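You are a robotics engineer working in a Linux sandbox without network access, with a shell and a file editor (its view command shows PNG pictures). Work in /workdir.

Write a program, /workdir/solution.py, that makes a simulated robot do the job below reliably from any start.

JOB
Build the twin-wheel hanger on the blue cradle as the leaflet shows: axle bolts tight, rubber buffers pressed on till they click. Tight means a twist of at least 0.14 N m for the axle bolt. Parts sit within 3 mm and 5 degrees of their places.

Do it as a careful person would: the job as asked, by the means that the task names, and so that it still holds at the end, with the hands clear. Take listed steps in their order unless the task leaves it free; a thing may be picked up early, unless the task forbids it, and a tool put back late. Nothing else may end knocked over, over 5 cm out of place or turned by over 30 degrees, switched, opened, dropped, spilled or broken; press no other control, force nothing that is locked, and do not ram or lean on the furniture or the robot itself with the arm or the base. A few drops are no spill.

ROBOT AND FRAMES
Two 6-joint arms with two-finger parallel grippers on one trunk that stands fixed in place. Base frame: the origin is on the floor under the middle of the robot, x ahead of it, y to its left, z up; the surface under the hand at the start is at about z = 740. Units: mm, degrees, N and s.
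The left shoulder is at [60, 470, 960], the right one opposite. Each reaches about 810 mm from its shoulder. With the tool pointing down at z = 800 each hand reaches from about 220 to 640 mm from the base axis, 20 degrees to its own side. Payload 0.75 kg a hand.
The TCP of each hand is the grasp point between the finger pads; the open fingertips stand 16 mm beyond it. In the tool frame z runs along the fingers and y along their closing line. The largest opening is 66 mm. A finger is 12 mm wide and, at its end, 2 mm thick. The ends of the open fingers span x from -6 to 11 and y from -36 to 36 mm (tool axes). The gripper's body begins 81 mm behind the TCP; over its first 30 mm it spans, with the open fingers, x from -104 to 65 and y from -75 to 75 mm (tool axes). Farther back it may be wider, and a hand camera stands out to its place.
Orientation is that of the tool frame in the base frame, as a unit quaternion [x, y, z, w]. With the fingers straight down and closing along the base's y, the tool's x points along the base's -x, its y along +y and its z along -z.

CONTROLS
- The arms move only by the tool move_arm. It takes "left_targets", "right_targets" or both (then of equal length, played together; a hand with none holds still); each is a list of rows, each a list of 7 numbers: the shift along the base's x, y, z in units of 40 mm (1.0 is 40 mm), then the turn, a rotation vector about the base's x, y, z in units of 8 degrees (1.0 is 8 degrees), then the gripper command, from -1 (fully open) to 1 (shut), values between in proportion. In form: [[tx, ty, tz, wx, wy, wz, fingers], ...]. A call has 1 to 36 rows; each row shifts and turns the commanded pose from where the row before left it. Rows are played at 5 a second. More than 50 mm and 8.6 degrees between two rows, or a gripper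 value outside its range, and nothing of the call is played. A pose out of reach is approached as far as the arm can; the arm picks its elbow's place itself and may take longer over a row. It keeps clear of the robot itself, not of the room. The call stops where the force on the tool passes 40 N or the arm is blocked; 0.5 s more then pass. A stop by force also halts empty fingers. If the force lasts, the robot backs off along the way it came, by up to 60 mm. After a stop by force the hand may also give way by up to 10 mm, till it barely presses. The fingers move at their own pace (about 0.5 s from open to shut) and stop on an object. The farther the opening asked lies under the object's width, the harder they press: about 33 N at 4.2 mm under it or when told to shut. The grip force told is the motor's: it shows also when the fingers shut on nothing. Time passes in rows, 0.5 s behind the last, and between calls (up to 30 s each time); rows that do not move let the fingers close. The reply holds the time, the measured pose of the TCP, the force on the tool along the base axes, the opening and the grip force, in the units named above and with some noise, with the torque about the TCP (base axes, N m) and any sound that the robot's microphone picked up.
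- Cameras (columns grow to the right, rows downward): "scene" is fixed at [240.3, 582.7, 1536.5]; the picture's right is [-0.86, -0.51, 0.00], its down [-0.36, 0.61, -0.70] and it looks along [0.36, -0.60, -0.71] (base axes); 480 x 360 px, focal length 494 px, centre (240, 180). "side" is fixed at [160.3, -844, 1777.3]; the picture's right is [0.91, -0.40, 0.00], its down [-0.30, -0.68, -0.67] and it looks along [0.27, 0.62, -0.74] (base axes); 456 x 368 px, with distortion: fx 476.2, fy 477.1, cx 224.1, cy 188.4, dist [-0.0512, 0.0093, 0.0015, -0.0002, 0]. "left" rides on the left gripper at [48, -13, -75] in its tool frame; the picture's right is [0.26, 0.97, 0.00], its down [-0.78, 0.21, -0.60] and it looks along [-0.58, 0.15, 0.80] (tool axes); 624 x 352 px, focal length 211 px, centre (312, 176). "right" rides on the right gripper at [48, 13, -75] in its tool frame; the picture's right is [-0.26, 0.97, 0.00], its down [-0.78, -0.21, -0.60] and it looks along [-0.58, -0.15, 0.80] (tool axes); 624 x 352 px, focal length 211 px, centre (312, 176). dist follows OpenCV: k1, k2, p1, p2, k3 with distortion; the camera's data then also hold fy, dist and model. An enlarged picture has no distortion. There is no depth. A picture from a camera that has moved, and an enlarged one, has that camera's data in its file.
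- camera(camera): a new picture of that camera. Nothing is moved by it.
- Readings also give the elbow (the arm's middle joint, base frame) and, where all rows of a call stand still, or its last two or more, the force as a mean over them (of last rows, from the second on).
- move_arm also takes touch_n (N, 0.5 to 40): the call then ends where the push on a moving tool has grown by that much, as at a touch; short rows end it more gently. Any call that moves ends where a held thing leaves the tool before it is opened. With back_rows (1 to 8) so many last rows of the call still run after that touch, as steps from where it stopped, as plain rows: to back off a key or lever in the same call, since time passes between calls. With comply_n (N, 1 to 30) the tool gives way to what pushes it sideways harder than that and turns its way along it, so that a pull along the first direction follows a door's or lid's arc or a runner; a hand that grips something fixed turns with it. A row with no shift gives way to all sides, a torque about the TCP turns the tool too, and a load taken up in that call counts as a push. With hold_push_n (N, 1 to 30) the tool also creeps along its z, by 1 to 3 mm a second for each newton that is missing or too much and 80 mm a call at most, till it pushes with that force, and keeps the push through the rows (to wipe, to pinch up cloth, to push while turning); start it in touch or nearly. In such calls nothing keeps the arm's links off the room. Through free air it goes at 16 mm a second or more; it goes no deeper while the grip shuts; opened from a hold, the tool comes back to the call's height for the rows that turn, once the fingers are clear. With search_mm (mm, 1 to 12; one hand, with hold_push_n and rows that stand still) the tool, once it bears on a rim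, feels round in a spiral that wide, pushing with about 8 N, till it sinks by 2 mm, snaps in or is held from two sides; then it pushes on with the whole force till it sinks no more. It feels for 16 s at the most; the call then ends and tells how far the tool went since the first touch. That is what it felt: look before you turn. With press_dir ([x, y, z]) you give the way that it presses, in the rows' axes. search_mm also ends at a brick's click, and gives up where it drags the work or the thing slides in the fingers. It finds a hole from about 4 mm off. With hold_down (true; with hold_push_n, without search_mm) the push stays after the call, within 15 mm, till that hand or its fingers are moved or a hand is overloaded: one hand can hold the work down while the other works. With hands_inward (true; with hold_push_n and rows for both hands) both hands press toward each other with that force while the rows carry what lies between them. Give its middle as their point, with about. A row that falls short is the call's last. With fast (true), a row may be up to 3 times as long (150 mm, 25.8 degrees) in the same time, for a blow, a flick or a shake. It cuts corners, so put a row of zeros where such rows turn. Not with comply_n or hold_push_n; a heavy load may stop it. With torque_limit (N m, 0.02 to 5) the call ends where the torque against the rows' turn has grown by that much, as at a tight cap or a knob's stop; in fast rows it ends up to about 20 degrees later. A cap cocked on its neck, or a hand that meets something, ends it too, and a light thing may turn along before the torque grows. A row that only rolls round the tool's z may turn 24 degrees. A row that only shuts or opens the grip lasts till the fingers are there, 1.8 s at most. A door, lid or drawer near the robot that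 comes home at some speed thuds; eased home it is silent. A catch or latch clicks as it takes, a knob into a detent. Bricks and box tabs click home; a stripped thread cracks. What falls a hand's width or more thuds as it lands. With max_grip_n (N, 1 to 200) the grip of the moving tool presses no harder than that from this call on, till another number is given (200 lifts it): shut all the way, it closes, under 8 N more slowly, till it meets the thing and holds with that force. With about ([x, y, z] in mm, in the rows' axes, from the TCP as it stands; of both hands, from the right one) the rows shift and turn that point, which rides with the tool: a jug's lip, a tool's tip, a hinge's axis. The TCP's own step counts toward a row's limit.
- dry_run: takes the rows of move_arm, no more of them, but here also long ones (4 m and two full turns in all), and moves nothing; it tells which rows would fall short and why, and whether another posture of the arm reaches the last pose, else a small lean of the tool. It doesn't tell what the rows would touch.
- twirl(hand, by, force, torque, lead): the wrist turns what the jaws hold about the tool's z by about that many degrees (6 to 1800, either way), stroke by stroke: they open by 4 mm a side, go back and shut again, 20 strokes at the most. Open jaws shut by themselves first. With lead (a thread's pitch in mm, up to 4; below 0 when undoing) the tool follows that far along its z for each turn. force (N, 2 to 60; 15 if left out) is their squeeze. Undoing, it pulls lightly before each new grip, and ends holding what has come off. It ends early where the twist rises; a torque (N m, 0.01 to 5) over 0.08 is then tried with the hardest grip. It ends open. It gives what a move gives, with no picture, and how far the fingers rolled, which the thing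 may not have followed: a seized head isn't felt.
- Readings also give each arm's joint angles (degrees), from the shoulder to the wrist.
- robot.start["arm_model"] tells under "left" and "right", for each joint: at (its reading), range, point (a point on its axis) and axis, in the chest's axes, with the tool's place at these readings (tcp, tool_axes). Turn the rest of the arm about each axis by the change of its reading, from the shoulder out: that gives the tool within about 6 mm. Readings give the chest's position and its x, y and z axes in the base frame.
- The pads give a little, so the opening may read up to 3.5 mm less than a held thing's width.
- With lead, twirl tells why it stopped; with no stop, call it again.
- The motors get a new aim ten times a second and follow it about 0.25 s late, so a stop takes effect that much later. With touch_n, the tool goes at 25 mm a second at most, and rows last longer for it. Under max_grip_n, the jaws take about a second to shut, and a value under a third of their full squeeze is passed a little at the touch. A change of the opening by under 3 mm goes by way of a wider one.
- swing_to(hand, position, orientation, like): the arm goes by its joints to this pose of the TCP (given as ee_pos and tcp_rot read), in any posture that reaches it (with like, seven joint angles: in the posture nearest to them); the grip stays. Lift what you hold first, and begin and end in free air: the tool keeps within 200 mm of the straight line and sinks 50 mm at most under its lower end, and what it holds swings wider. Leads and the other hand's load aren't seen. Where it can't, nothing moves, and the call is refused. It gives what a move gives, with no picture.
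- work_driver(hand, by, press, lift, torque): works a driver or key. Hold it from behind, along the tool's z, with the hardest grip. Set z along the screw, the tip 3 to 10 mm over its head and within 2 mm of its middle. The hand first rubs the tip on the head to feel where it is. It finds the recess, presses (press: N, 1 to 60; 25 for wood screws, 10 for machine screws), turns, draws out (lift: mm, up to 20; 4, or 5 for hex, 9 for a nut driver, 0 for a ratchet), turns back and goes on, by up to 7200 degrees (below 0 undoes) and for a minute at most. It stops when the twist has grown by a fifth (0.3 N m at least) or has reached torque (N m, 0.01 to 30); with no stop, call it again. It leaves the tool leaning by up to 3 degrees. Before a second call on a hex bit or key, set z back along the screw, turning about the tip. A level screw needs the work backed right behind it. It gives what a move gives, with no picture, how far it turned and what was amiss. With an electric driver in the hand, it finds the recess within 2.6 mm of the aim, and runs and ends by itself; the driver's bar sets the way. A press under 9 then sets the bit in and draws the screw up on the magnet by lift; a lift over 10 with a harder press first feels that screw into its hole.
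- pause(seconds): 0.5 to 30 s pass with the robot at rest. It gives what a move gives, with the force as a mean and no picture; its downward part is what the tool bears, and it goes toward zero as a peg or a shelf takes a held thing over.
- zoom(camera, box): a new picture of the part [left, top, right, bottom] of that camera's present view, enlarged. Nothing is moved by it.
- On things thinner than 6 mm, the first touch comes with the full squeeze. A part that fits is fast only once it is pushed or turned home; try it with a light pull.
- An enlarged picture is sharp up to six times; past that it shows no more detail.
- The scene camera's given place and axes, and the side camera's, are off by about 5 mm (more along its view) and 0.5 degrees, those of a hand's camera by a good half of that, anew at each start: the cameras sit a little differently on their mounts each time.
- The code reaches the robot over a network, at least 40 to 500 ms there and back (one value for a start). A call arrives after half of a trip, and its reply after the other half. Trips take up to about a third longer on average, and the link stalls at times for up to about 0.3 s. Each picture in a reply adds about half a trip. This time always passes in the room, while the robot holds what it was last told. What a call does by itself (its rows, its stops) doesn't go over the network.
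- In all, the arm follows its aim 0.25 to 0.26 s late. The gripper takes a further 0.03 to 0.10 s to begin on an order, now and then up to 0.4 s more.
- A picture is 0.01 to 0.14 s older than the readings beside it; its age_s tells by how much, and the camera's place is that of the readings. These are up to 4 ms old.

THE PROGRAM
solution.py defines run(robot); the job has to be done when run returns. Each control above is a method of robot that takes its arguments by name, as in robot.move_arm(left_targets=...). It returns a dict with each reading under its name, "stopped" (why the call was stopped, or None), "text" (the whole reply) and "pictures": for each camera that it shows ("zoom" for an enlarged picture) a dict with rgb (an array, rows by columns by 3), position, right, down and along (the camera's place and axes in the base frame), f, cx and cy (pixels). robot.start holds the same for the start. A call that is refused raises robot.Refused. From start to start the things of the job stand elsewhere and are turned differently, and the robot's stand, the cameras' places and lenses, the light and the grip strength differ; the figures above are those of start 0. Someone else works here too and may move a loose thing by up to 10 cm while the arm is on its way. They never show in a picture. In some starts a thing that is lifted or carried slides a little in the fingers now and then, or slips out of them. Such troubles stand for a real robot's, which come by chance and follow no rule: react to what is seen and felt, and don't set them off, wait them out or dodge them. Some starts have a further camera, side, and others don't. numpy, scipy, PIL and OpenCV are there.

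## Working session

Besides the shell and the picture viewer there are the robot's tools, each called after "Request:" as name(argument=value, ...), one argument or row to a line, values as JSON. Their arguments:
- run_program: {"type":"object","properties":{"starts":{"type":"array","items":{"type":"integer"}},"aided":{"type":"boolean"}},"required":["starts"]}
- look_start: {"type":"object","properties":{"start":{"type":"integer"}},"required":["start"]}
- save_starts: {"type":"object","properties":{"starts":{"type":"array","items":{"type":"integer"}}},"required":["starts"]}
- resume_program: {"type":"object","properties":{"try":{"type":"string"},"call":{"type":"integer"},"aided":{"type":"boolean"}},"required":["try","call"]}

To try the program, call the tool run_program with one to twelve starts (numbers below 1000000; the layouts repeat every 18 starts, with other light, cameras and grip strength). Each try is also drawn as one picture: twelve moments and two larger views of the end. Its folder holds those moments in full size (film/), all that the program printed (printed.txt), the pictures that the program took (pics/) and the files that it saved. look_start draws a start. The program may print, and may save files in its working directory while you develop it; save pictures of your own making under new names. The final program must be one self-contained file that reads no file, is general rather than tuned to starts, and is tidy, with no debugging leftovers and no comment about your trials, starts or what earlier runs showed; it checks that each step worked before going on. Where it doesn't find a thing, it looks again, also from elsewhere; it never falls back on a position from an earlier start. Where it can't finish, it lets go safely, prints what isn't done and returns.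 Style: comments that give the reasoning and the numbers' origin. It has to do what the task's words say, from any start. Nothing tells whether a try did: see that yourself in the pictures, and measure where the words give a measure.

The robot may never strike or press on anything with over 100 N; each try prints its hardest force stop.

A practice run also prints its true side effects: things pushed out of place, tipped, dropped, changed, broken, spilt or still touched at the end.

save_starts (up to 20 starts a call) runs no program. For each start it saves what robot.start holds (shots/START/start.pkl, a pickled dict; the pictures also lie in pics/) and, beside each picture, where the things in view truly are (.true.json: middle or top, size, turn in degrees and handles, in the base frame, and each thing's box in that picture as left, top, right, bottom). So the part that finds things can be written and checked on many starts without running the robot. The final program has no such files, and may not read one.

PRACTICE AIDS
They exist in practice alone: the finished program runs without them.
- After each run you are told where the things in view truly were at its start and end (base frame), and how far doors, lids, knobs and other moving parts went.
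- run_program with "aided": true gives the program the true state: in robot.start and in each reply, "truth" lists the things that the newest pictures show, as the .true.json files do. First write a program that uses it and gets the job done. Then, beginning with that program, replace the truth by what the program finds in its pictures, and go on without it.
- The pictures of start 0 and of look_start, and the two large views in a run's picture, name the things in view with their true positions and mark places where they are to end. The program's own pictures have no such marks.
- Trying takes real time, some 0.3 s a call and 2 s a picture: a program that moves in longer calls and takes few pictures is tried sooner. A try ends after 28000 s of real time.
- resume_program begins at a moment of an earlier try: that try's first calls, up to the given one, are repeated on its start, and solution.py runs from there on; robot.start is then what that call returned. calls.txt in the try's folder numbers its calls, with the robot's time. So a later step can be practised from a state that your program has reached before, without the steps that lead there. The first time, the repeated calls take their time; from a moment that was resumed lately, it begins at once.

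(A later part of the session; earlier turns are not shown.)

```bash
cd /workdir && cat src/g_plan.py src/h_bench.py
```

```text
# ----------------------------------------------------------------------------------------------
# Choosing an arm and a grip. With the tool upright an arm doesn't reach the axles, so the tool leans.
# ----------------------------------------------------------------------------------------------

FORK_GRIP, FORK_WIDTH = np.array([-6.0, AXLE_Y, FORK_TOP - 2]), 26.0      # near the frame's centre of weight in x
TIP = np.array([np.mean(TIP_X), 0, TIP_Z])
ROOM = 7.0          # each finger's room at the side of a thing that it goes down to
UNSURE = dict(pinch=2, flat=4)      # the cost of grips that have little hold
HOVER = 35.0        # the height over a grip or a seat from which the hand looks


@lru_cache
def hand_points(opening):
    """Points on the fingers, and on the gripper's body as the task gives it, in the tool's frame."""
    (z0, *tip), (z1, *root) = FINGER_WEDGE
    fingers = []
    for z in (16, 13, 10, 6, 2, -3, -9, -16, -24, -34, -46, -58):
        x0, x1, y0, y1 = np.add(tip, np.subtract(root, tip) * (z - z0) / (z1 - z0))
        fingers += [(x, s * (y + opening / 2), z) for x in np.linspace(x0, x1, 4) for y in (y0, y1) for s in (1, -1)]
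    return np.array(fingers), np.array(list(product(np.linspace(-104, 65, 8), np.linspace(-75, 75, 7), (-81, -111))))


def pad_point(lean, below):
    """The middle of the finger's level chord at the height below over its lowest corner, in the tool's frame."""
    lean = wrap(lean, 180)
    down = np.array([np.sin(lean * RAD), np.cos(lean * RAD)])
    (z0, a0, b0, *_), (z1, a1, b1, *_) = FINGER_WEDGE
    corners = np.array([(a1, z1), (a0, z0), (b0, z0), (b1, z1)])
    depth = corners @ down - (corners @ down).max() + below
    ends = [p + (q - p) * d / (d - e) for p, q, d, e in zip(corners, corners[1:], depth, depth[1:]) if (d > 0) != (e > 0)]
    x, z = np.mean(ends, axis=0)
    return np.array([x, 0, z])


def grips(thing, T):
    """Ways to grip a thing that has this pose: a key, which is the same for grips that hold it alike, the
    width between the fingers, and tool poses, each with a cost for being askew."""
    tilt = angle(T[:3, 2], UP)
    lying = 45 < tilt < 135

    def placed(point, pad, turns, skews=(0,)):
        """A lying part swings round between the closing fingers, so they may come down on it askew."""
        turns = [(skew, rz(skew) @ T[:3, :3] @ R) for R in turns for skew in skews]
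        return [((skew / 14) ** 2 + (R[2, 1] / 0.22) ** 2, pose(app(T, point) - R @ pad, R)) for skew, R in turns if R[2, 2] < -0.5]

    for lean in (lean for lean in range(-175, 180, 5) if abs(abs(lean) - tilt) < 60):       # against the thing's axis
        if not isinstance(thing, Part):
            for side, spin in product((1, -1), (0, 180)):
                yield (lean, (side, spin)), FORK_WIDTH, placed(FORK_GRIP * [1, side, 1], pad_point(lean, 7), [tool_axes(spin, lean)])
        elif not lying:
            turns = [tool_axes(azimuth, lean) for azimuth in range(0, 360, 6)]
            yield (lean, 'top'), thing.width, placed(thing.grip * UP, pad_point(lean, thing.below), turns)
            if thing.name == 'washer':      # off its peg, the fingertips can't reach under it
                yield (lean, 'flat'), thing.width, placed(thing.grip * UP, pad_point(lean, 1.8), turns)
        else:
            turns = [tool_axes(heading(T[2, :2]) + side + roll, lean) for side in (0, 180) for roll in (0, 12, -12)]
            yield (lean, 'top'), thing.width, placed(thing.grip * UP, TIP - [0, 0, 4], turns, (0, 15, -15))
            if thing.name == 'bolt' and lean % 10 == 0:
                yield (lean, 'shank'), 8.0, placed(22 * UP, TIP - [0, 0, 3], turns, (0, 20, -20))
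    if thing.name == 'bolt' and lying:      # the head is pinched like a coin, with the fingertips just clear of the shank
        turns = [T[:3, :3].T @ tool_axes(heading(T[:3, 2]) + side, lean) for side in (90, -90) for lean in range(-55, 60, 5)]
        yield (90, 'pinch'), 11.5, placed(thing.grip * UP, TIP + [0, 0, 4.5], turns, (0, 12, -12, 24, -24))


def head_grip(bolt, lean, azimuth):
    """The tool pose for turning a bolt that stands; the fingertips stay 2 mm over its washer."""
    R = tool_axes(azimuth, lean)
    return pose(app(bolt.T, bolt.grip * UP) - R @ pad_point(lean, 3.5), R)


def raised(T, height):
    return pose(height * UP) @ T


def allowed(q):
    return (q > LOWEST).all() and (q < HIGHEST).all()


def strain(arm, T):
    """How awkward a tool pose is; infinite if it, or the one over it, is out of reach."""
    q = arm.joints(T)
    if not (allowed(q) and allowed(arm.joints(raised(T, 70)))):
        return np.inf
    sight = angle(T[:3, :3] @ ([0, 0, 12] - arm.mount[:3, 3]), -UP)        # a flat view tells little about distance
    return ((max(66 - q[2], 0) / 13) ** 2 + (max(q[1] - 63, 0) / 4) ** 2 + (max(28 - q[4], 0) / 10) ** 2
            + (q[3] / 70) ** 2 + 0.5 * (q[5] / 160) ** 8 + (angle(T[:3, 2], -UP) / 35) ** 2 + (sight / 50) ** 4)


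class Room:
    """What the hand has to keep clear of: the bench, the known things and the leaflet.

    The leaflet stands behind the cradle and behind every part, and leans back by 30 degrees or more."""

    def __init__(self, bodies, leaflet):
        self.bodies, self.leaflet = bodies, leaflet

    def gap(self, X, without=None):
        near = [b.gap(X) for b in self.bodies if b is not without and b.T is not None and not b.held]
        height = X[:, 2] - BENCH
        return min(height.min(), ((self.leaflet - X[:, 0]) * np.cos(30 * RAD) + height * np.sin(30 * RAD)).min(), *near)

    def crowding(self, T, opening, thing):
        """A cost for a hand that comes close to other things; infinite if it meets them."""
        fingers, body = (self.gap(app(T, X), thing) for X in hand_points(opening))
        return np.inf if fingers < -2.1 or body < 5 else (max(2.5 - fingers, 0) / 2) ** 2 + (max(20 - body, 0) / 10) ** 2

    def easiest(self, arm, poses, width, thing):
        """The best of some tool poses: its cost, the pose and the opening to go down with."""
        best = np.inf, None, None
        for cost, T in sorted(((strain(arm, T) + askew, T) for askew, T in poses), key=lambda pair: pair[0]):
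            for room, dearer in ((ROOM, 0), (3, 1.5)):
                if cost + dearer < best[0]:
                    total = cost + dearer + self.crowding(T, min(width + 2 * room, FULLY_OPEN), thing)
                    best = min(best, (total, T, min(width + 2 * room, FULLY_OPEN)), key=lambda option: option[0])
        return best

    def reaches(self, arms, thing, T, keys=None):
        """For each arm and kind of grip that can hold the thing in this pose, the easiest way to."""
        found = {(arm, key): (*self.easiest(arm, poses, width, thing), width)
                 for key, width, poses in grips(thing, T) for arm in arms if keys is None or (arm, key) in keys}
        return {key: way for key, way in found.items() if way[0] < np.inf}


def best_carry(here, there):
    """The cheapest grip that serves at both ends: its cost, arm and key."""
    return min(((here[k][0] + there[k][0] + UNSURE.get(k[1][1], 0), *k) for k in here if k in there),
               key=lambda carry: carry[0], default=(np.inf, None, None))


# ----------------------------------------------------------------------------------------------
# The bench: what is known to lie where, going about over it, and searching it
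# ----------------------------------------------------------------------------------------------

# Poses from which the hands' cameras together show the whole bench: for each arm three rows (y), and in
# each row three places (x, lean). The middle one of the first row shows the cradle.
LOOKOUT_ROWS, LOOKOUT_PLACES = dict(left=(260, 110, 400), right=(-170, -330, -20)), ((420, 5), (330, -5), (500, 15))
CARRY_HEIGHT = BENCH + 72       # clears a bolt that stands in the hanger, the tallest thing at 63 mm
FOUND = 0.6                     # the share of a thing's outline that has to lie on edges


class Bench:
    def __init__(self, robot):
        self.arms = [Arm(robot, side) for side in SIDES]
        self.cradle, self.frame, self.board = make_cradle(), make_frame(), make_board()
        self.loose, self.built = [], []      # the parts that were found, and what is already on the cradle
        self.lost_at = None

    @property
    def known(self):
        return [b for b in dict.fromkeys([self.cradle, self.frame, self.board, *self.built, *self.loose]) if b.T is not None]

    def room(self, *things):
        behind = [app(thing.T, thing.corners)[:, 0].max() + 12 for thing in things if thing]
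        return Room(self.known, max([(self.cradle.p[0] if self.cradle.T is not None else 550) + 95, *behind]))

    # ---- going about ----

    def park_pose(self, arm):
        return pose([320, 470 * SIDES[arm.side], 1000], tool_axes(0, 0))

    def park(self, arm):
        if norm(arm.T[:3, 3] - self.park_pose(arm)[:3, 3]) > 40:
            self.travel(arm, self.park_pose(arm))

    def use(self, arm):
        for other in self.arms:
            if other is not arm:
                self.park(other)

    def travel(self, arm, goal, opening=None):
        """Straight up, across by the joints and straight down. Where the way across would dip or swing out
        toward the leaflet, it is taken higher or nearer to the shoulder."""
        points = np.vstack([*hand_points(FULLY_OPEN), *([app(arm.in_hand, arm.part.corners)] if arm.part else [])])
        reach = max(app(T, points)[:, 0].max() - (app(T, points)[:, 2].min() - BENCH) / 2 for T in (arm.T, goal))
        room = Room([], max(self.room().leaflet, reach))
        for higher, nearer in product((0, 40, 90), (0, 25, 50)):
            up, over = (raised(T, max(CARRY_HEIGHT + higher - app(T, points)[:, 2].min(), 0)) for T in (arm.T, goal))
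            a, b = (np.clip(arm.joints(T), LOWEST, HIGHEST) for T in (up, over))
            fold = nearer * np.array([0, -0.8, 1, 0, 0, 0])
            across = [a + (b - a) * s + fold * np.sin(np.pi * s) for s in np.linspace(0, 1, 21)]
            clouds = [app(arm.local @ arm.model(q), points) for q in across]
            if all(X[:, 2].min() > CARRY_HEIGHT - 8 and room.gap(X) > 0 for X in clouds):
                break
        arm.follow(np.clip([*arm.line(up), *across, *arm.line(goal, over)], LOWEST - 3, HIGHEST + 1), 30 if arm.part else 45, opening)

    # ---- looking about ----

    def orient(self, arm, view):
        """Corrects the arm's idea of where it is by the cradle in this view; tells if that could be done."""
        start = view.T = arm.model(view.q) @ arm.mount
        freedom = Freedom(view, arm.camera_doubt(view.q))
        share, count = fit(view, [self.cradle], [freedom], self.known)[self.cradle]
        if share < FOUND or count < 40:
            view.T, freedom.doubt = start, arm.camera_doubt(view.q)
        arm.believe(view, freedom.doubt)
        return view.T is not start

    def lookouts(self, arms, near=None):
        """Takes the arms to one lookout after another, the nearest to a place first, and gives their views."""
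        places = [(arm, x, LOOKOUT_ROWS[arm.side][row], lean) for row in range(3) for arm in arms for x, lean in LOOKOUT_PLACES]
        if near is not None:
            places.sort(key=lambda place: np.hypot(place[1] + 70 + 4 * place[3] - near[0], (place[2] - near[1]) / 2))
        for arm, x, y, lean in places:
            self.use(arm)
            self.travel(arm, pose([x, y, 1000], tool_axes(-15 * SIDES[arm.side], lean)), FULLY_OPEN)
            yield arm, arm.look()

    def begin(self):
        """Parks the arms, and has each find its camera's mount, the bench's grey and the cradle."""
        for arm in self.arms:
            arm.swing(arm.joints(self.park_pose(arm)))
        for arm in self.arms:
            for _, view in self.lookouts([arm]):
                if arm.grey is None:
                    arm.find_mount(view)
                    t, seen = bench_map(view, BENCH)
                    arm.grey = view.grey = np.median(t[seen], axis=0)
                if self.cradle.T is None:
                    best = matches(view, self.cradle, BENCH + CRADLE_TOP, [0], [])[:1]
                    self.cradle.T = pose([*best[0][1][:2], BENCH]) if best else None
                if self.cradle.T is not None and self.orient(arm, view):
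                    self.scan(arm, view)
                    break
                if arm is self.arms[0]:
                    self.cradle.T = None
            else:
                raise Trouble('the cradle is not to be found')

    def missing(self):
        names = [thing.name for thing in (self.frame, self.board) if thing.T is None]
        return names + [name for name in PART_NAMES if sum(part.name == name for part in self.loose + self.built) < 2]

    def search(self, name):
        """Looks round till all things of this name are found, first where the last one was lost."""
        if name in self.missing():
            for arm, view in self.lookouts(self.arms if name == 'frame' else self.arms[::-1], self.lost_at):
                self.orient(arm, view)
                self.scan(arm, view)
                if name not in self.missing():
                    break
        self.lost_at = None

    def forget(self, thing):
        """A thing is gone from its place. If it stood on the board, that may have been moved with all on it."""
        on_board = lambda part: self.board.T is not None and self.board.gap(part.p[None]) < 3
        gone = [thing, self.board, *filter(on_board, self.loose)] if on_board(thing) else [thing]
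        self.loose, self.lost_at = [part for part in self.loose if part not in gone], thing.middle
        for other in gone:
            other.T = None

    def scan(self, arm, view):
        """Tries the guesses that a view gives for all that is missing."""
        for name in ('frame', 'board', *PART_NAMES):
            if name not in self.missing() or (name in ON_BOARD and self.board.T is None):
                continue
            if name == 'frame':
                guesses = matches(view, self.frame, BENCH + 18, range(0, 360, 10), self.known)[:1]
            elif name == 'board':
                guesses = matches(view, self.board, BENCH + 20, range(-90, 90, 10), self.known)[:1]
            elif name == 'bolt':
                guesses = specks(view, self.known)[:8]
            else:
                guesses = matches(view, Part(name), BENCH + 16, [0], self.known if name == 'wheel' else self.built[1:] + self.loose)[:4]
            for score, place, yaw in guesses:
                if name in self.missing() and (name == 'bolt' or score > 0.48):
                    close = copy(view)
                    close.pictures = view.pictures[:1]
                    arm.enlarge(close, place, 125 if name in ('frame', 'board') else 45)
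                    if name == 'frame':
                        self.identify_frame(close, place, yaw)
                    elif name == 'board':
                        self.identify_board(close, place, yaw)
                    else:
                        self.identify_part(close, place, name)

    def identify_frame(self, view, place, yaw):
        self.frame.T = pose([*place[:2], BENCH + 10], rz(yaw))        # it lies on a wooden rest, not always level
        share, count = fit(view, [self.frame], [Freedom(self.frame, [6, 6, 5, 4, 4, 4])], self.known)[self.frame]
        if share < FOUND or count < 200:
            self.frame.T = None

    def identify_board(self, view, place, yaw):
        """The board is the same both ways round; the parts on it tell its ends apart."""
        options = []
        for turn in (yaw, yaw + 180):
            board = make_board()
            board.T, parts = pose([*place[:2], BENCH], rz(turn)), [Part(name) for name in ON_BOARD for _ in BOARD_ROWS]
            for part, y in zip(parts, BOARD_ROWS * 3):
                part.T = board.T @ pose([ON_BOARD[part.name][0], y, ON_BOARD[part.name][1]])
            fit(view, [board, *parts], [Freedom([board, *parts], [5, 5, 1, 0, 0, 4])], self.known)
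            found = fit(view, [board, *parts], [Freedom(part, [1, 1, 0, 0, 0, 0]) for part in parts], self.known, coarse=False)
            if found[board][0] > FOUND and min(count for _, count in found.values()) > 8:
                options.append((sum(share for share, _ in found.values()), board.T, [part for part in parts if found[part][0] > 0.5]))
        if options:
            _, self.board.T, parts = max(options, key=lambda option: option[0])
            self.loose += [part for part in parts if all(norm(part.p - other.p) > 10 for other in self.loose)]

    def floor(self, place):
        """The height of what lies under a place."""
        return 1e4 - min(cast([b for b in self.known if not b.held], place * [1, 1, 0] + 1e4 * UP, -UP[None])[0][0], 1e4 - BENCH)

    def identify_part(self, view, place, name):
        """Fits the part in each way that it can rest. A bolt has to match by its shading as well."""
        part, options = Part(name), [(0, None)]
        for _ in range(3):
            place = view.p + (place - view.p) * (self.floor(place) + min(part.height / 2, 8) - view.p[2]) / (place[2] - view.p[2])
        floor = self.floor(place)
        if name == 'bolt':
            guesses = [(likeness - 0.3, T) for likeness, T in match_bolt(view, place, floor, self.known)]
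        else:
            guesses = [(0, pose([*place[:2], floor]) @ part.resting(tilt, yaw))
                       for tilt in part.rests for yaw in (range(0, 360, 30) if 0 < tilt < 180 else [0])]
        for bonus, part.T in guesses:
            sigma = [1.2, 1.2, 1, 0, 0, 6] if name == 'bolt' else [3.5, 3.5, 1, 0, 0, 12]
            share, count = fit(view, [part], [Freedom(part, sigma, pose(part.middle))], self.known)[part]
            options.append(((share + bonus) * (count > (80 if name == 'bolt' else 30)), part.T))
        score, part.T = max(options, key=lambda option: option[0])
        if score > 0.7 and all(norm(part.middle - other.middle) > 12 for other in self.loose + self.built[1:]):
            self.loose.append(part)
```

```bash
cd /workdir && cat src/i_hands.py
```

```text
# ----------------------------------------------------------------------------------------------
# Handling: measuring from close by, picking up and setting down
# ----------------------------------------------------------------------------------------------

WEIGHT = dict(frame=2.5, wheel=0.4, bush=0.15, washer=0.05, bolt=0.35, buffer=0.05)     # N, from their sizes
HARDEST = 200
SQUEEZE = dict(frame=HARDEST, wheel=15, bush=15, washer=12, bolt=25, buffer=15)         # N
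PIVOT = np.array([np.mean(PINS), 0, 0])     # on the cradle; the frame has some 2 degrees of play about it


class Hands(Bench):
    # ---- measuring ----

    def sight(self, arm, spot, hiding=()):
        """A view, with the arm measured against the cradle and the hanger as far as they are in it."""
        view = arm.look(spot)
        start = view.T = arm.model(view.q) @ arm.mount
        arm.believe(view, arm.camera_doubt(view.q))
        before = [thing.T for thing in self.built]
        camera = Freedom([view, arm.part] if arm.part else view, arm.camera_doubt(view.q))
        play = [Freedom(self.built, [0.3, 0.3, 0, 0, 0, 1], self.cradle.T @ pose(PIVOT))] if self.built else []
        found = fit(view, [self.cradle, *self.built[:1]], [camera, *play], [*self.known, *hiding]).values()
        count = sum(n for _, n in found)
        if count < 60 or sum(share * n for share, n in found) < FOUND * count:
            view.T, camera.doubt = start, arm.camera_doubt(view.q)
            for thing, T in zip(self.built, before):
                thing.T = T
        view.doubt = camera.doubt + np.diag([0.3] * 3 + [0.1] * 3) ** 2
        arm.believe(view, view.doubt)
        return view

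    def locate(self, arm, thing, seat=None):
        """Measures a thing from close by. If it isn't about where it was, it has to be looked for anew."""
        view = self.sight(arm, (thing.middle, thing.radius + 10))
        start, was = view.T, seat() if seat else thing.T
        lying = angle(thing.T[:3, 2], UP) > 45
        for wider in (1, 2.5):
            view.T, thing.T = start, was
            sigma = [4, 4, 2.5, 2.5, 2.5, 2.5] if thing is self.frame else [2.5 * wider, 2.5 * wider, 0.5, 0.5, 0.5, 5 * wider * lying]
            share, count = fit(view, [thing], [Freedom(thing, sigma, pose(thing.middle)), Freedom(view, view.doubt)], self.known)[thing]
            if share > (0.45 if thing.name == 'bolt' and wider == 1 else 0.58) and count > 25:
                arm.believe(view, view.doubt)
                return
        thing.T = was
        self.forget(thing)
        raise Trouble(f'the {thing.name} is not where it was expected')

    def post_watcher(self, arm, place):
        """Takes the other hand to where it sees a place from the side, well clear of this one."""
        other = self.arms[1 - self.arms.index(arm)]
        way = unit((place - other.shoulder) * [1, 1, 0])
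        self.travel(other, pose((place - 235 * way) * [1, 1, 0] + (BENCH + 125) * UP, tool_axes(heading(way), 20)), FULLY_OPEN)
        return other

    def measure_hold(self, arm, spot, watcher=None):
        """Measures the arm and how the thing sits in its fingers; gives the views. The thing turns most easily
        about their closing line, and may have slid."""
        self.check_grip(arm)
        part, views = arm.part, [self.sight(watcher, spot, make_fingers(arm.width, arm.T))] if watcher else []
        views.append(self.sight(arm, spot))
        options = []
        for slid, unlikely in ((1, 0), (3.5, 0.08)):
            arm.carry_along()
            freedom = Freedom(part, [1.5 * slid, 0.6, 1.5 * slid, 1.5, 3 * slid, 1.5], arm.T @ pose(TIP - [0, 0, 4]))
            share, count = fit(views, [part], [freedom], self.known + make_fingers(arm.width, arm.T))[part]
            options.append(((share - unlikely) * (count > 15), part.T))
            if options[-1][0] > 0.75:
                break
        share, T = max(options, key=lambda option: option[0])
        if share > 0.4:
            arm.in_hand = inv(arm.T) @ T
        arm.carry_along()
        if share <= 0.4:
            raise Trouble(f'the {part.name} is not to be seen in the hand')
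        return views

    # ---- picking up ----

    def descend(self, arm, goal, opening):
        """From the height of a look, takes the open fingers down round a thing."""
        arm.follow(arm.line(raised(goal, 7), raised(goal, HOVER)), 10, opening)
        arm.settle(raised(goal, 6), TIP, 1.0, 3)
        arm.lower(goal, TIP, 2.0, 10)

    def pick(self, arm, key, thing):
        """Grips a thing where it lies. If a look from close by shows it elsewhere, the hand goes there and looks again."""
        self.use(arm)
        over = None
        for _ in range(3):
            way = self.room(thing).reaches([arm], thing, thing.T, [(arm, key)]).get((arm, key))
            if not way:
                raise Trouble(f'the {thing.name} is out of reach')
            _, goal, opening, width = way
            if over is not None and (abs(pose_error(goal, over)) < 10).all():
                break
            over = goal
            self.travel(arm, raised(goal, HOVER), FULLY_OPEN)
            self.locate(arm, thing)
        self.descend(arm, goal, opening)
        arm.set_fingers(0, max_grip_n=SQUEEZE[thing.name])
        if not width - 5.5 < arm.width < width + 2:
            raise Trouble(f'the grip on the {thing.name} failed')
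        # The closing fingers push the thing to the middle between them, and turn it square to them.
        hold = inv(arm.T) @ thing.T
        if thing is self.frame:
            square, point = turn_onto(hold[:3, 1] * np.sign(hold[1, 1]), [0, 1, 0]), FORK_GRIP * [1, key[1][0], 1]
        elif key[1] == 'pinch':
            square, point = turn_onto(hold[:3, 2] * np.sign(hold[1, 2]), [0, 1, 0]), thing.grip * UP
        else:
            square, point = turn_onto(hold[:3, 2], hold[:3, 2] * [1, 0, 1]), (22 if key[1] == 'shank' else thing.grip) * UP
        point = app(hold, point)
        arm.part, arm.in_hand, thing.held = thing, pose([0, -point[1], 0]) @ about(point, square) @ hold, True
        arm.load, arm.held_width, arm.source, arm.troubles = WEIGHT[thing.name], arm.width, thing.T, 0

    def stages(self, thing):
        """Free places on the cradle where a thing can be set down for a new grip, each 2 mm over its floor."""
        if thing is self.frame:     # across both pads, clear of the pins
            places = [pose([6, 50 * side, PLATE], rz(90 * side)) for side in (1, -1)]
        elif thing.name == 'wheel':
            places = [pose([-10, 50 * side, PLATE]) for side in (1, -1)]
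        else:
            ways = [(0, 0)] if thing.name != 'bolt' else []
            if thing.name == 'bolt' or angle(thing.T[:3, 2], UP) > 135:      # what stands on its head is laid down first
                ways += [(tilt, yaw) for tilt in thing.rests if 0 < tilt < 180 for yaw in range(0, 360, 45)]
            places = [pose([-65, 65 * side, 0]) @ thing.resting(*way) for side in (1, -1) for way in ways]
        places = [raised(self.cradle.T @ place, CRADLE_TOP + 2) for place in places]
        return [T for T in places if all(norm(app(T, thing.centre) - part.middle) > 50 for part in self.loose if part is not thing)]

    def plan(self, thing, seat, stages):
        """The arm and grip that take a thing to its seat. Where no one grip serves well at both ends, they take
        it to a stage instead. Costs up to 7 are easy; a stage costs 4, or 15 for the unwieldy frame."""
        room = self.room(thing)
        here, there = (room.reaches(self.arms, thing, T) for T in (thing.T, seat))
        best = *best_carry(here, there), None
        for stage in stages:
            if best[0] > 7 and (abs(pose_error(stage, thing.T)) > 15).any():
                between = room.reaches(self.arms, thing, stage, {*here, *there})
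                cost, arm, key = best_carry(here, between)
                cost += min(best_carry(between, there)[0], 25) + (15 if thing is self.frame else 4)
                best = min(best, (cost, arm, key, stage), key=lambda plan: plan[0])
        return best

    def fetch(self, thing, seat, may_lift=True):
        """Grips a thing so that it can be put on its seat; gives the arm."""
        for _ in range(4):
            if thing.held:
                return next(arm for arm in self.arms if arm.part is thing)
            cost, arm, key, stage = self.plan(thing, seat, self.stages(thing) if may_lift else [])
            note(thing.name, arm and arm.side[0], key, round(cost, 1), 'stage' * (stage is not None))
            if arm is None:
                break
            self.pick(arm, key, thing)
            if stage is not None:
                self.set_down(arm, stage)
        raise Trouble(f'there is no way to grip the {thing.name}')

    # ---- carrying and setting down ----

    def check_grip(self, arm):
        if arm.width < arm.held_width - 3:
            raise Trouble(f'the {arm.part.name} has slipped from the fingers')

    def tool_for(self, arm, target, like):
        """The tool pose that gives the held thing this pose. A round part only needs its axis to be right."""
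        R = target[:3, :3]
        if arm.part is not self.frame:
            R = turn_onto((like @ arm.in_hand)[:3, 2], R[:, 2]) @ (like @ arm.in_hand)[:3, :3]
        return pose(target[:3, 3], R) @ inv(arm.in_hand)

    def easiest_hold(self, arm, target):
        """The cost and the tool pose of the easiest way to hold the thing in a pose; a round one may be spun."""
        poses = [target @ pose(R=rz(spin)) @ inv(arm.in_hand) for spin in ([0] if arm.part is self.frame else range(0, 360, 5))]
        cost, goal, _ = self.room().easiest(arm, [(0, T) for T in poses], arm.width, arm.part)
        return (cost, goal) if goal is not None else min(((strain(arm, T) + 50, T) for T in poses), key=lambda option: option[0])

    def carry(self, arm, target, height, planned=None):
        """Takes the held thing to a height over a pose, holding it as is easiest in the planned pose."""
        cost, goal = self.easiest_hold(arm, target if planned is None else planned)
        if cost == np.inf:
            raise Trouble(f'the {arm.part.name} is held so that it does not reach its place')
        goal = self.tool_for(arm, target, goal)
        self.use(arm)
        self.rise(arm, 25)      # slowly, for it may stand on a peg
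        self.travel(arm, raised(goal, height))
        return goal

    def bring(self, arm, target, entry=0.0, planned=None, watched=False, beside=None):
        """Brings the held thing to 3 mm over a pose's entry, measured from close by; gives the tool pose at the
        target. That is a function, as it may be known better after each look. The hand's own camera can't tell
        a long part's tilt, so the other hand may watch; it also measures a loose part beside the target."""
        part = arm.part
        goal = self.carry(arm, target(), entry + HOVER, planned)
        self.measure_hold(arm, (part.middle - HOVER / 2 * UP, part.radius + HOVER / 2))
        goal = self.tool_for(arm, target(), goal)
        arm.follow(arm.line(raised(goal, entry + 10)), 8)
        watcher = self.post_watcher(arm, part.p) if watched else None
        views = self.measure_hold(arm, (part.middle - 8 * UP, part.radius + 12), watcher)
        if beside:
            was, scene = beside.T, self.known + make_fingers(arm.width, arm.T)
            if fit(views, [beside], [Freedom(beside, [1.5, 1.5, 0.3, 0, 0, 0])], scene)[beside][0] < 0.45:
                beside.T = was
        goal = self.tool_for(arm, target(), goal)
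        if not allowed(arm.joints(raised(goal, entry))):
            raise Trouble(f'the {part.name} has turned in the fingers')
        point = self.lead_point(arm)
        for height in (7, 4):
            arm.nudge(raised(goal, entry + height), point)
        arm.settle(raised(goal, entry + 3), point)
        return goal

    def lead_point(self, arm):
        """The point of the held thing that has to be most exact, in the tool's frame."""
        return app(arm.in_hand, PIVOT - [FRAME_SEAT[0, 3], 0, 0] if arm.part is self.frame else [0, 0, 0])

    def fingertip_height(self, arm, tool):
        return app(tool, hand_points(arm.width)[0])[:, 2].min()

    def let_go(self, arm, room=5.0):
        part, arm.part, arm.load = arm.part, None, 0.0
        if part:
            part.held = False
        arm.set_fingers(arm.width + 2 + 2 * room)

    def rise(self, arm, height=HOVER):
        arm.follow(arm.line(raised(arm.T, height)), 10)

    def set_down(self, arm, stage):
        """By feel; the next grip begins with a look anyway."""
        part = arm.part
        goal = self.carry(arm, stage, 10)
        self.check_grip(arm)
        arm.lower(raised(goal, -12), app(arm.in_hand, part.centre), 2.0, 8)
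        part.T = pose([*part.p[:2], stage[2, 3] - 2], stage[:3, :3])
        arm.part = None
        part.held = False
        self.let_go(arm)
        self.rise(arm)

    def put_away(self, arm):
        part = arm.part
        places = self.stages(part) + [raised(arm.source, 2)] * (part.name not in ON_BOARD)
        if not places:
            raise Trouble(f'there is no room to set the {part.name} down')
        self.set_down(arm, min(places, key=lambda place: self.easiest_hold(arm, place)[0]))

    def recover(self):
        """After trouble: makes each arm's command known again and takes its hand clear. A thing that is still
        held gets one more try with the same grip, and is then set down."""
        for arm in self.arms:
            arm.swing(arm.q)
            part = arm.part
            if not part or arm.width < arm.held_width - 3:
                self.let_go(arm)
                if part:
                    self.forget(part)
            if arm.T[2, 3] < CARRY_HEIGHT + 30:
                self.rise(arm)
        for arm in self.arms:
            if arm.part:
                arm.troubles += 1
                if arm.troubles > 1:
                    self.put_away(arm)
```

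```bash
cd /workdir && cat src/j_job.py dev/dbg.py dev/notes.py dev/moves.py dev/show.py dev/fits.py
```

```text
# ----------------------------------------------------------------------------------------------
# The job, in the leaflet's order
# ----------------------------------------------------------------------------------------------

# The height of each part's underside over the frame's when it is home.
SEATS = dict(wheel=PLATE, bush=PLATE, washer=PLATE + 27, bolt=PLATE + 29 - 30.5, buffer=PLATE)
THREAD, PITCH = 3.5, 1.2        # a loose bolt stands this high over its seat, and is tight after three turns


class Job(Hands):
    def __init__(self, robot):
        super().__init__(robot)
        self.steps = {'find the cradle': self.begin, 'put the frame on its pins': self.place_frame}
        for actions in ([('slide in the {} wheel', self.place_wheel)], [('put in the {} bush', self.place_bush)],
                        [('lay on the {} washer', self.place_washer)],
                        [('put in the {} bolt', self.place_bolt), ('tighten the {} bolt', self.tighten)],
                        [('press on the {} buffer', self.place_buffer)]):
            for name, side in SIDES.items():
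                self.steps.update({words.format(name): partial(action, side) for words, action in actions})

    def seat(self, name, side):
        return self.frame.T @ pose([0, side * (STUD_Y if name == 'buffer' else AXLE_Y), SEATS[name]])

    def seated(self, name, side):
        return next(part for part in self.built if part.name == name and (part.p - self.frame.p)[1] * side > 0)

    def choose(self, name, side):
        """The part that is in a hand already, or else the one nearest to its seat."""
        for arm in self.arms:
            if arm.part:
                return arm.part
        self.search(name)
        parts = [part for part in self.loose if part.name == name]
        if not parts:
            raise Trouble(f'no {name} is to be found')
        return min(parts, key=lambda part: norm(part.p - self.seat(name, side)[:3, 3]))

    def inspect(self, arm, thing, seat):
        """Rises and looks at a thing that was let go at its seat; gives how far it is off (mm)."""
        self.rise(arm)
        thing.T = seat()
        self.locate(arm, thing, seat)
        note(thing.name, 'off', thing.p - seat()[:3, 3])
        return thing.p - seat()[:3, 3]

    def accept(self, part):
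        self.loose.remove(part)
        self.built.append(part)

    def place_frame(self):
        frame, seat = self.frame, lambda: self.cradle.T @ FRAME_SEAT
        self.search('frame')
        if frame.T is None:
            raise Trouble('the frame is not to be found')
        arm = self.fetch(frame, seat())
        goal = self.bring(arm, seat, PIN_TOP)
        if arm.lower(raised(goal, -2), self.lead_point(arm), 1.5, 9, PIN_TOP - 2, 25) > PIN_TOP - 2:
            raise Trouble('the frame does not go onto its pins')
        self.let_go(arm)
        off = self.inspect(arm, frame, seat)
        at_pins = app(frame.T @ inv(FRAME_SEAT), PIVOT) - app(self.cradle.T, PIVOT)
        if norm(at_pins[:2]) > 2 or max(off[2], at_pins[2]) > 2.5 or norm(rotvec(frame.T[:3, :3])) > 3:
            raise Trouble('the frame does not sit on its pins')
        frame.T = pose([*frame.p[:2], seat()[2, 3]], rz(heading(frame.T[:, 0])))
        self.built.append(frame)

    def place_wheel(self, side):
        """The wheel is set on the wooden pad, which is as high as the frame's plate, and slid into the fork."""
        wheel, seat = self.choose('wheel', side), lambda: self.seat('wheel', side)
        in_fork = not wheel.held and norm(wheel.p - seat()[:3, 3]) < 43
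        arm = self.fetch(wheel, seat(), not in_fork)
        if not in_fork:
            goal = self.bring(arm, lambda: seat() @ pose([-48, 0, 0]), planned=seat())
            arm.lower(raised(goal, -3), self.lead_point(arm), 1.5, 7)
        level = lambda: pose([*(seat()[:2, 3] - wheel.p[:2]), 0]) @ arm.T
        try:
            arm.follow(arm.line(level()), 6, push=1.5)
            self.measure_hold(arm, (wheel.middle, 40))
            arm.settle(level(), self.lead_point(arm), 0.4, 6)
        finally:        # lifted from under the fork, it would take the frame along
            self.let_go(arm)
        if norm(self.inspect(arm, wheel, seat)[:2]) > 1.5:      # the chamfer of its bore takes up 2.6 mm
            raise Trouble('the wheel is not under the hole of its fork')
        self.accept(wheel)

    def place_bush(self, side):
        """The bush falls the last 3.5 mm, as the fingertips reach under its flange."""
        bush, over = self.choose('bush', side), lambda: raised(self.seat('bush', side), 3.5)
        arm = self.fetch(bush, over())
        entry = FORK_TOP - PLATE - 3.5
        goal = self.bring(arm, over, entry, watched=True)
        if arm.lower(goal, self.lead_point(arm), 1.5, 8, entry - 10, 30) > 6:
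            raise Trouble('the bush does not go in')
        self.let_go(arm)
        if norm(self.inspect(arm, bush, lambda: self.seat('bush', side))) > 2.6:
            raise Trouble('the bush is not down in its hole')
        self.accept(bush)

    def place_washer(self, side):
        """A washer is as wide as the flange under it: a light squeeze on both brings them into line."""
        washer, bush = self.choose('washer', side), self.seated('bush', side)
        seat = lambda: pose([*app(bush.T, 27 * UP)[:2], self.seat('washer', side)[2, 3]])
        tips_at = lambda height: raised(goal, seat()[2, 3] + height - self.fingertip_height(arm, goal))
        off = washer.p - seat()[:3, 3]
        if washer.held or norm(off) > 8:
            arm = self.fetch(washer, seat())
            goal = self.bring(arm, seat, 2.0)
            arm.lower(tips_at(0.5), self.lead_point(arm), 1.0, 6)
            arm.settle(tips_at(0.5), self.lead_point(arm), 0.6, 3)
            self.let_go(arm, 4)
            arm.lower(tips_at(-2.5), TIP, 1.5, 8)
        else:       # it lies off the middle: the fingers have to close along that line
            poses = [(10 * (1 - (T[:2, 1] @ unit(off[:2])) ** 2), T) for key, _, poses in grips(washer, seat()) if key[1] == 'top' for _, T in poses]
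            (_, goal, opening), arm = min(((self.room().easiest(arm, poses, 26, washer), arm) for arm in self.arms), key=lambda way: way[0][0])
            if goal is None:
                raise Trouble('the washer is out of reach')
            self.use(arm)
            self.travel(arm, raised(goal, HOVER), FULLY_OPEN)
            self.locate(arm, washer)
            self.descend(arm, tips_at(-2.5), opening)
        arm.set_fingers(0, max_grip_n=6)
        self.let_go(arm)
        if norm(self.inspect(arm, washer, seat)[:2]) > 1.6:      # the bush's chamfer takes up 1.8 mm
            raise Trouble('the washer is not in line with its bush')
        self.accept(washer)

    def place_bolt(self, side):
        """The tip is aimed at the washer's hole, and from there on at the thread."""
        bolt, washer = self.choose('bolt', side), self.seated('washer', side)
        loose = lambda: raised(self.seat('bolt', side), THREAD)
        arm = self.fetch(bolt, raised(loose(), 14))
        entry = SEATS['washer'] + washer.height - SEATS['bolt'] - THREAD
        goal = self.bring(arm, lambda: pose([*washer.p[:2], loose()[2, 3]]), entry, watched=True, beside=washer)
        point = self.lead_point(arm)
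        arm.lower(raised(goal, entry - 3.5), point, 0.8, 6, patience=25)
        goal = self.tool_for(arm, loose(), goal)
        arm.lower(raised(goal, max(washer.p[2] + 4 - self.fingertip_height(arm, goal), 1)), point, 2.0, 8, patience=15)
        note('bolt in', bolt.p - loose()[:3, 3])
        if bolt.p[2] > loose()[2, 3] + entry - 8:       # so deep in, it falls the rest of the way
            raise Trouble('the bolt does not go in')
        self.let_go(arm)
        self.rise(arm)
        bolt.T = loose()
        if self.find_head(arm, bolt, side) is None:
            self.forget(bolt)
            raise Trouble('the bolt does not stand in its bush')
        self.accept(bolt)

    def find_head(self, arm, bolt, side):
        """Measures a bolt that stands in its bush; gives its height over its seat, None if it isn't there."""
        view = self.sight(arm, (app(self.seat('bolt', side), bolt.grip * UP), 22))
        seat, options = self.seat('bolt', side), []
        for height, yaw in product((0.5, THREAD), (0, 20, 40)):
            bolt.T = raised(seat, height) @ pose(R=rz(yaw))
            freedom = Freedom(bolt, [0.8, 0.8, 1.5, 0.7, 0.7, 7], pose(app(bolt.T, bolt.grip * UP)))
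            options.append((fit(view, [bolt], [freedom], self.known)[bolt][0], bolt.T))
        share, bolt.T = max(options, key=lambda option: option[0])
        note('head', round(share, 2), bolt.p - seat[:3, 3])
        return bolt.p[2] - seat[2, 3] if share > 0.45 else None

    def plan_strokes(self, bolt):
        """The arm, the lean and the first azimuth with which a stroke of 60 degrees round a bolt is easiest."""
        room, options = self.room(), []
        for arm, lean, first in product(self.arms, range(10, 55, 5), range(-90, 150, 10)):
            poses = [head_grip(bolt, lean, first - turn) for turn in (0, 30, 60)]
            cost = sum(strain(arm, T) for T in poses)
            if cost < np.inf:
                options.append((cost + sum(room.crowding(T, 34, bolt) for T in poses), arm, lean, first))
        best = min(options, key=lambda option: option[0], default=[np.inf])
        if best[0] == np.inf:
            raise Trouble('the bolt is out of reach')
        return best

    def tighten(self, side):
        """The leaning hand swings round the bolt in strokes of 60 degrees, from one pair of flats to the next.

        Once the bolt is tight, the head's corners prise the fingers apart. Against the hardest grip that takes
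        about 0.3 N m, twice what is asked, and the thread bears it."""
        bolt = self.seated('bolt', side)
        cost, arm, lean, first = self.plan_strokes(bolt)
        tool = partial(head_grip, bolt, lean)
        arc = lambda start, end: [arm.joints(tool(azimuth)) for azimuth in np.linspace(start, end, 13)[1:]]
        note('turn', arm.side[0], lean, first, round(cost, 1))
        self.use(arm)
        self.travel(arm, raised(tool(first - 30), HOVER), FULLY_OPEN)
        height = self.find_head(arm, bolt, side)
        if height is None:
            raise Trouble('the head of the bolt is not to be made out')
        start = first - (first - heading(bolt.T[:, 0]) - 30) % 60       # here the fingers face two flats
        arm.follow(arm.line(raised(tool(start), HOVER)))
        self.descend(arm, tool(start), 34)
        arm.set_fingers(0, max_grip_n=HARDEST)
        for stroke in range(28):
            # Near its seat the bolt is felt every 15 degrees, so that the fingers never ride over the corners.
            near = height - stroke * PITCH / 6 < 1.4
            marks, narrowest = np.linspace(start, first - 60, 5 if near else 2), np.inf
            for a, b in zip(marks, marks[1:]):
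                arm.follow(arc(a, b), 40, 0, a == start, push=2)
                narrowest = min(narrowest, arm.width, 18.6)     # the flats are 19 mm apart, and the pads give
                if arm.width > narrowest + 0.6 and arm.twist > 0.18:
                    note('tight', stroke, arm.width, arm.twist)
                    self.let_go(arm, 6)
                    self.rise(arm)
                    height = self.find_head(arm, bolt, side)
                    if height is None or height > THREAD / 2 + 0.3:
                        raise Trouble('the bolt is stiff, but its head is not seen on the washer')
                    return
            if not 15 < arm.width < 23:
                raise Trouble('the fingers have lost the head of the bolt')
            arm.follow(arc(first - 60, first), 40, 34, True)
            start = first
        raise Trouble('the bolt does not get tight')

    def place_buffer(self, side):
        buffer, seat = self.choose('buffer', side), lambda: self.seat('buffer', side)
        entry = STUD_TOP - PLATE
        on_stud = not buffer.held and norm(buffer.p - seat()[:3, 3]) < entry
        arm = self.fetch(buffer, seat(), not on_stud)
        arm.clicked = False
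        if not on_stud:
            goal = self.bring(arm, seat, entry, watched=True)
            if arm.lower(raised(goal, entry - 5), self.lead_point(arm), 1.0, 10, 2, 35) > 2.5:
                raise Trouble('the buffer does not go onto its stud')
        try:
            for push in (4, 6, 9, 12, 16, 20):
                if not arm.clicked:
                    down = np.clip(buffer.p[2] - seat()[2, 3], 0, 3.5) + 0.5
                    arm.follow(arm.line(raised(arm.T, -down)), 2, push=push)
            note('buffer', arm.clicked, push, buffer.p - seat()[:3, 3])
            arm.relax()
            # The bolts have turned the frame to the end of its play; the buffer is a handle to set it straight.
            straighten = about(app(self.cradle.T, PIVOT), rz(-heading(self.frame.T[:, 0])))
            arm.settle(straighten @ arm.T, TIP, 1.0, 6)
            for thing in self.built:
                thing.T = straighten @ thing.T
        finally:        # pulled up, it would take the frame along
            self.let_go(arm)
        off = self.inspect(arm, buffer, seat)
        note('yaw', heading(self.frame.T[:, 0]))
        if norm(off) > 3 or not (arm.clicked or on_stud):      # after two pushes of 20 N it can't go further
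            raise Trouble('the buffer has not clicked home')
        self.accept(buffer)


def run(robot):
    job, troubles = Job(robot), (Trouble, robot.Refused, np.linalg.LinAlgError)
    left, tries = list(job.steps), 0
    while left and tries < 7:
        try:
            if tries and job.cradle.T is not None:
                job.recover()
            job.steps[left[0]]()
            mark(job, left[0])
            left, tries = left[1:], 0
        except troubles as trouble:
            print(f'{left[0]}: {trouble}')
            tries += 1
    for arm in job.arms:
        for action in ([lambda arm: job.recover()] if left else []) + [lambda arm: arm.part and job.put_away(arm), job.park]:
            try:
                action(arm)
            except troubles as trouble:
                print(trouble)
    print('Not done: ' + '; '.join(left) if left else 'The hanger is built.')


# ---- dev only ----
import pickle,time,traceback
LOG=[]; TM={}
class Spy:
    def __init__(s,r): s.r=r; s.n=0; s.start=r.start; s.Refused=r.Refused; s.truth=None; s.time=0
    def __getattr__(s,name):
        def call(**k):
            s.n+=1; t0=time.time(); o=getattr(s.r,name)(**k); TM[name]=TM.get(name,0)+time.time()-t0; s.time=o.get('time',s.time)
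            for p in o.get('pictures',{}).values(): p['call']=s.n
            if o.get('truth'): s.truth=o['truth']; LOG.append(dict(kind='truth',n=s.n,truth=o['truth']))
            if name=='move_arm' or name=='pause':
                t=o['text']; sd='left' if 'left_targets' in k else 'right'
                LOG.append(dict(kind='move',n=s.n,side=sd,text=t,time=o['time'],pos=o[sd+'_ee_pos'],rot=o[sd+'_tcp_rot'],F=o[sd+'_wrist_force'],M=o[sd+'_moment'],w=o[sd+'_gripper_width'],stopped=o['stopped']))
            return o
        return call
_pinit=Picture.__init__
def _p(self,d): _pinit(self,d); self.call=d.get('call')
Picture.__init__=_p
_fit=fit
def _bd(b): return dict(name=b.name,T=b.T.copy(),held=b.held)
def fit(views,bodies,freedoms,scene=(),coarse=True):
    import sys
    V=views if isinstance(views,list) else [views]; before=[b.T.copy() for b in bodies]; T0=V[-1].T.copy()
    r=_fit(views,bodies,freedoms,scene,coarse)
    for v in V: LOG.append(dict(kind='fit',by=sys._getframe(1).f_code.co_name,n=SPY.n,calls=[p.call for p in v.pictures],T=v.T.copy(),T0=T0,fingers=[f.T.copy() for f in v.fingers],before=before,
        bodies=[_bd(b) for b in bodies],scene=[_bd(b) for b in scene if b not in bodies],res=[r[b] for b in bodies],moved=[f.moved for f in freedoms],sd=[np.sqrt(np.diag(f.doubt)) for f in freedoms],grey=getattr(v,'grey',None)))
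    return r
_play=Arm.play
def _pl(self,*a,**k):
    import sys
    try: return _play(self,*a,**k)
    finally: LOG.append(dict(kind='play',by=sys._getframe(1).f_code.co_name+'<'+sys._getframe(2).f_code.co_name,n=SPY.n,side=self.side,T=self.T,q=self.q.copy(),aim=self.aim,way=self.way.copy(),part=None if self.part is None else self.part.T.copy(),w=self.width))
Arm.play=_pl
def dump(J):
    A=[{k:(v.copy() if hasattr(v,'copy') else v) for k,v in a.__dict__.items() if k not in('robot','part')} for a in J.arms]
    return dict(arms=A,fixed=[b.T for b in (J.cradle,J.frame,J.board)],loose=[_bd(b) for b in J.loose],built=[_bd(b) for b in J.built],lost=J.lost_at)
def restore(J,S):
    for a,d in zip(J.arms,S['arms']): a.__dict__.update(dict(clicked=False,held_width=0,**{}),**d)
    for b,T in zip((J.cradle,J.frame,J.board),S['fixed']): b.T=T
    def mk(d):
        if d['name']=='frame': return J.frame
        p=Part(d['name']); p.T=d['T']; return p
    J.loose=[mk(d) for d in S['loose']]; J.built=[mk(d) for d in S['built']]; J.lost_at=S.get('lost')
def resumed(robot,run,name):
    m=[e for e in pickle.load(open(f'/workdir/runs/{run}/log.pkl','rb')) if e['kind']=='mark' and e['name']==name][-1]
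    init=Arm.__init__; Arm.__init__=lambda s,r,side: s.__dict__.update(robot=r,part=None)
    J=Job(robot); Arm.__init__=init; restore(J,m['state']); robot.n=m['n']
    return J
def go_on(robot,run,name,last=None):
    """the real run from a mark on"""
    global Job
    J=resumed(robot,run,name); K=list(J.steps); K=K[K.index(name)+1:K.index(last)+1 if last else None]
    J.steps={k:J.steps[k] for k in K}; Job=lambda r:J; _run(robot)
def mark(J,name): LOG.append(dict(kind='mark',name=name,n=SPY.n,time=SPY.time,state=dump(J)))
def note(*a):
    t=' '.join(str(x) for x in a).replace('np.float64',''); LOG.append(dict(kind='note',n=SPY.n,text=t))
_run=run; _print=print
def print(*a): _print(SPY.n,*a); LOG.append(dict(kind='note',n=SPY.n,text='!! '+' '.join(map(str,a))))
def run(robot):
    global SPY
    SPY=Spy(robot); np.set_printoptions(precision=1,suppress=True,linewidth=200); t=time.time()
    try: dev(SPY)
    except Exception: print(' < '.join(f'{f.name}:{f.lineno}' for f in traceback.extract_tb(__import__('sys').exc_info()[2])[::-1]),traceback.format_exc().strip().split('\n')[-1])
    finally:
        pickle.dump(LOG,open('log.pkl','wb')); print('calls',SPY.n,'sim',round(SPY.time),'real',round(time.time()-t))
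import pickle,glob,sys
for a in sys.argv[1].split(','):
  for r in sorted(glob.glob(f'/workdir/runs/{a}')):
    L=pickle.load(open(r+'/log.pkl','rb')); lo=int(sys.argv[2]) if len(sys.argv)>2 else 0; hi=int(sys.argv[3]) if len(sys.argv)>3 else 1e9
    print(r.split('/')[-1],' | '.join(f"{e['n']} {e['text']}" for e in L if e['kind']=='note' and lo<=e['n']<=hi))
exec(open('/workdir/dev/lib.py').read())
run=glob.glob(f'/workdir/runs/{sys.argv[1]}')[0]; a=int(sys.argv[2]); b=int(sys.argv[3]); f=lambda v,k=1:' '.join(f'{x:.{k}f}' for x in v)
for e in loadlog(run):
    if not a<=e['n']<=b: continue
    if e['kind']=='move': m=e
    if e['kind']=='play':
        snd=[l for l in m['text'].split('\n') if 'sound' in l or 'heard' in l]
        print(e['n'],e['side'][0],e['by'][:16],'tip',f(app(e['T'],TIP)),'part',f(e['part'][:3,3]) if e['part'] is not None else '-','lag',f((e['aim']-e['q'])[[0,1,2,3,4,5]],2) if e['aim'] is not None else None,'F',f(m['F'],0),'Mz',m['M'][2],'w',e['w'],m['stopped'] or '',*snd)
exec(open('/workdir/dev/lib.py').read())
# usage: show.py run:call[:w] ...   overlay of the last fit that used this picture call
ims=[]; cols=2; scale=1
for a in sys.argv[1:]:
    if a.startswith('c='): cols=int(a[2:]); continue
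    if a.startswith('s='): scale=float(a[2:]); continue
    run,c,*o=a.split(':'); run=glob.glob(f'/workdir/runs/{run}')[0]; c=int(c); L=loadlog(run)
    es=[e for e in L if e['kind']=='fit' and c in e['calls']]
    if not es or 'raw' in o: ims.append(label(picof(run,c).rgb,c)); continue
    e=es[-1]; v=viewof(run,e); p=v.pictures[e['calls'].index(c)]
    B=[mkbody(d) for d in e['bodies']+e['scene']]
    ims.append(label(overlay(v,p,B),c))
sheet(ims,cols,scale=scale)
exec(open('/workdir/dev/lib.py').read())
run=glob.glob(f'/workdir/runs/{sys.argv[1]}')[0]; a=int(sys.argv[2]) if len(sys.argv)>2 else 0; b=int(sys.argv[3]) if len(sys.argv)>3 else 1e9
np.set_printoptions(precision=1)
f=lambda v:' '.join(f'{x:.1f}' for x in v)
for e in loadlog(run):
    if e['kind']=='fit' and a<=e['n']<=b and not e['by'].startswith(('identify','find_m')):
        print(e['calls'],e['by'][:7],' '.join(f"{d['name']} {r[0]:.2f}/{r[1]}" for d,r in zip(e['bodies'],e['res'])),'|',' | '.join(f(m) for m in e['moved']))
    if e['kind']=='mark' and a<=e['n']<=b: print('MARK',e['name'],e['n'])
```

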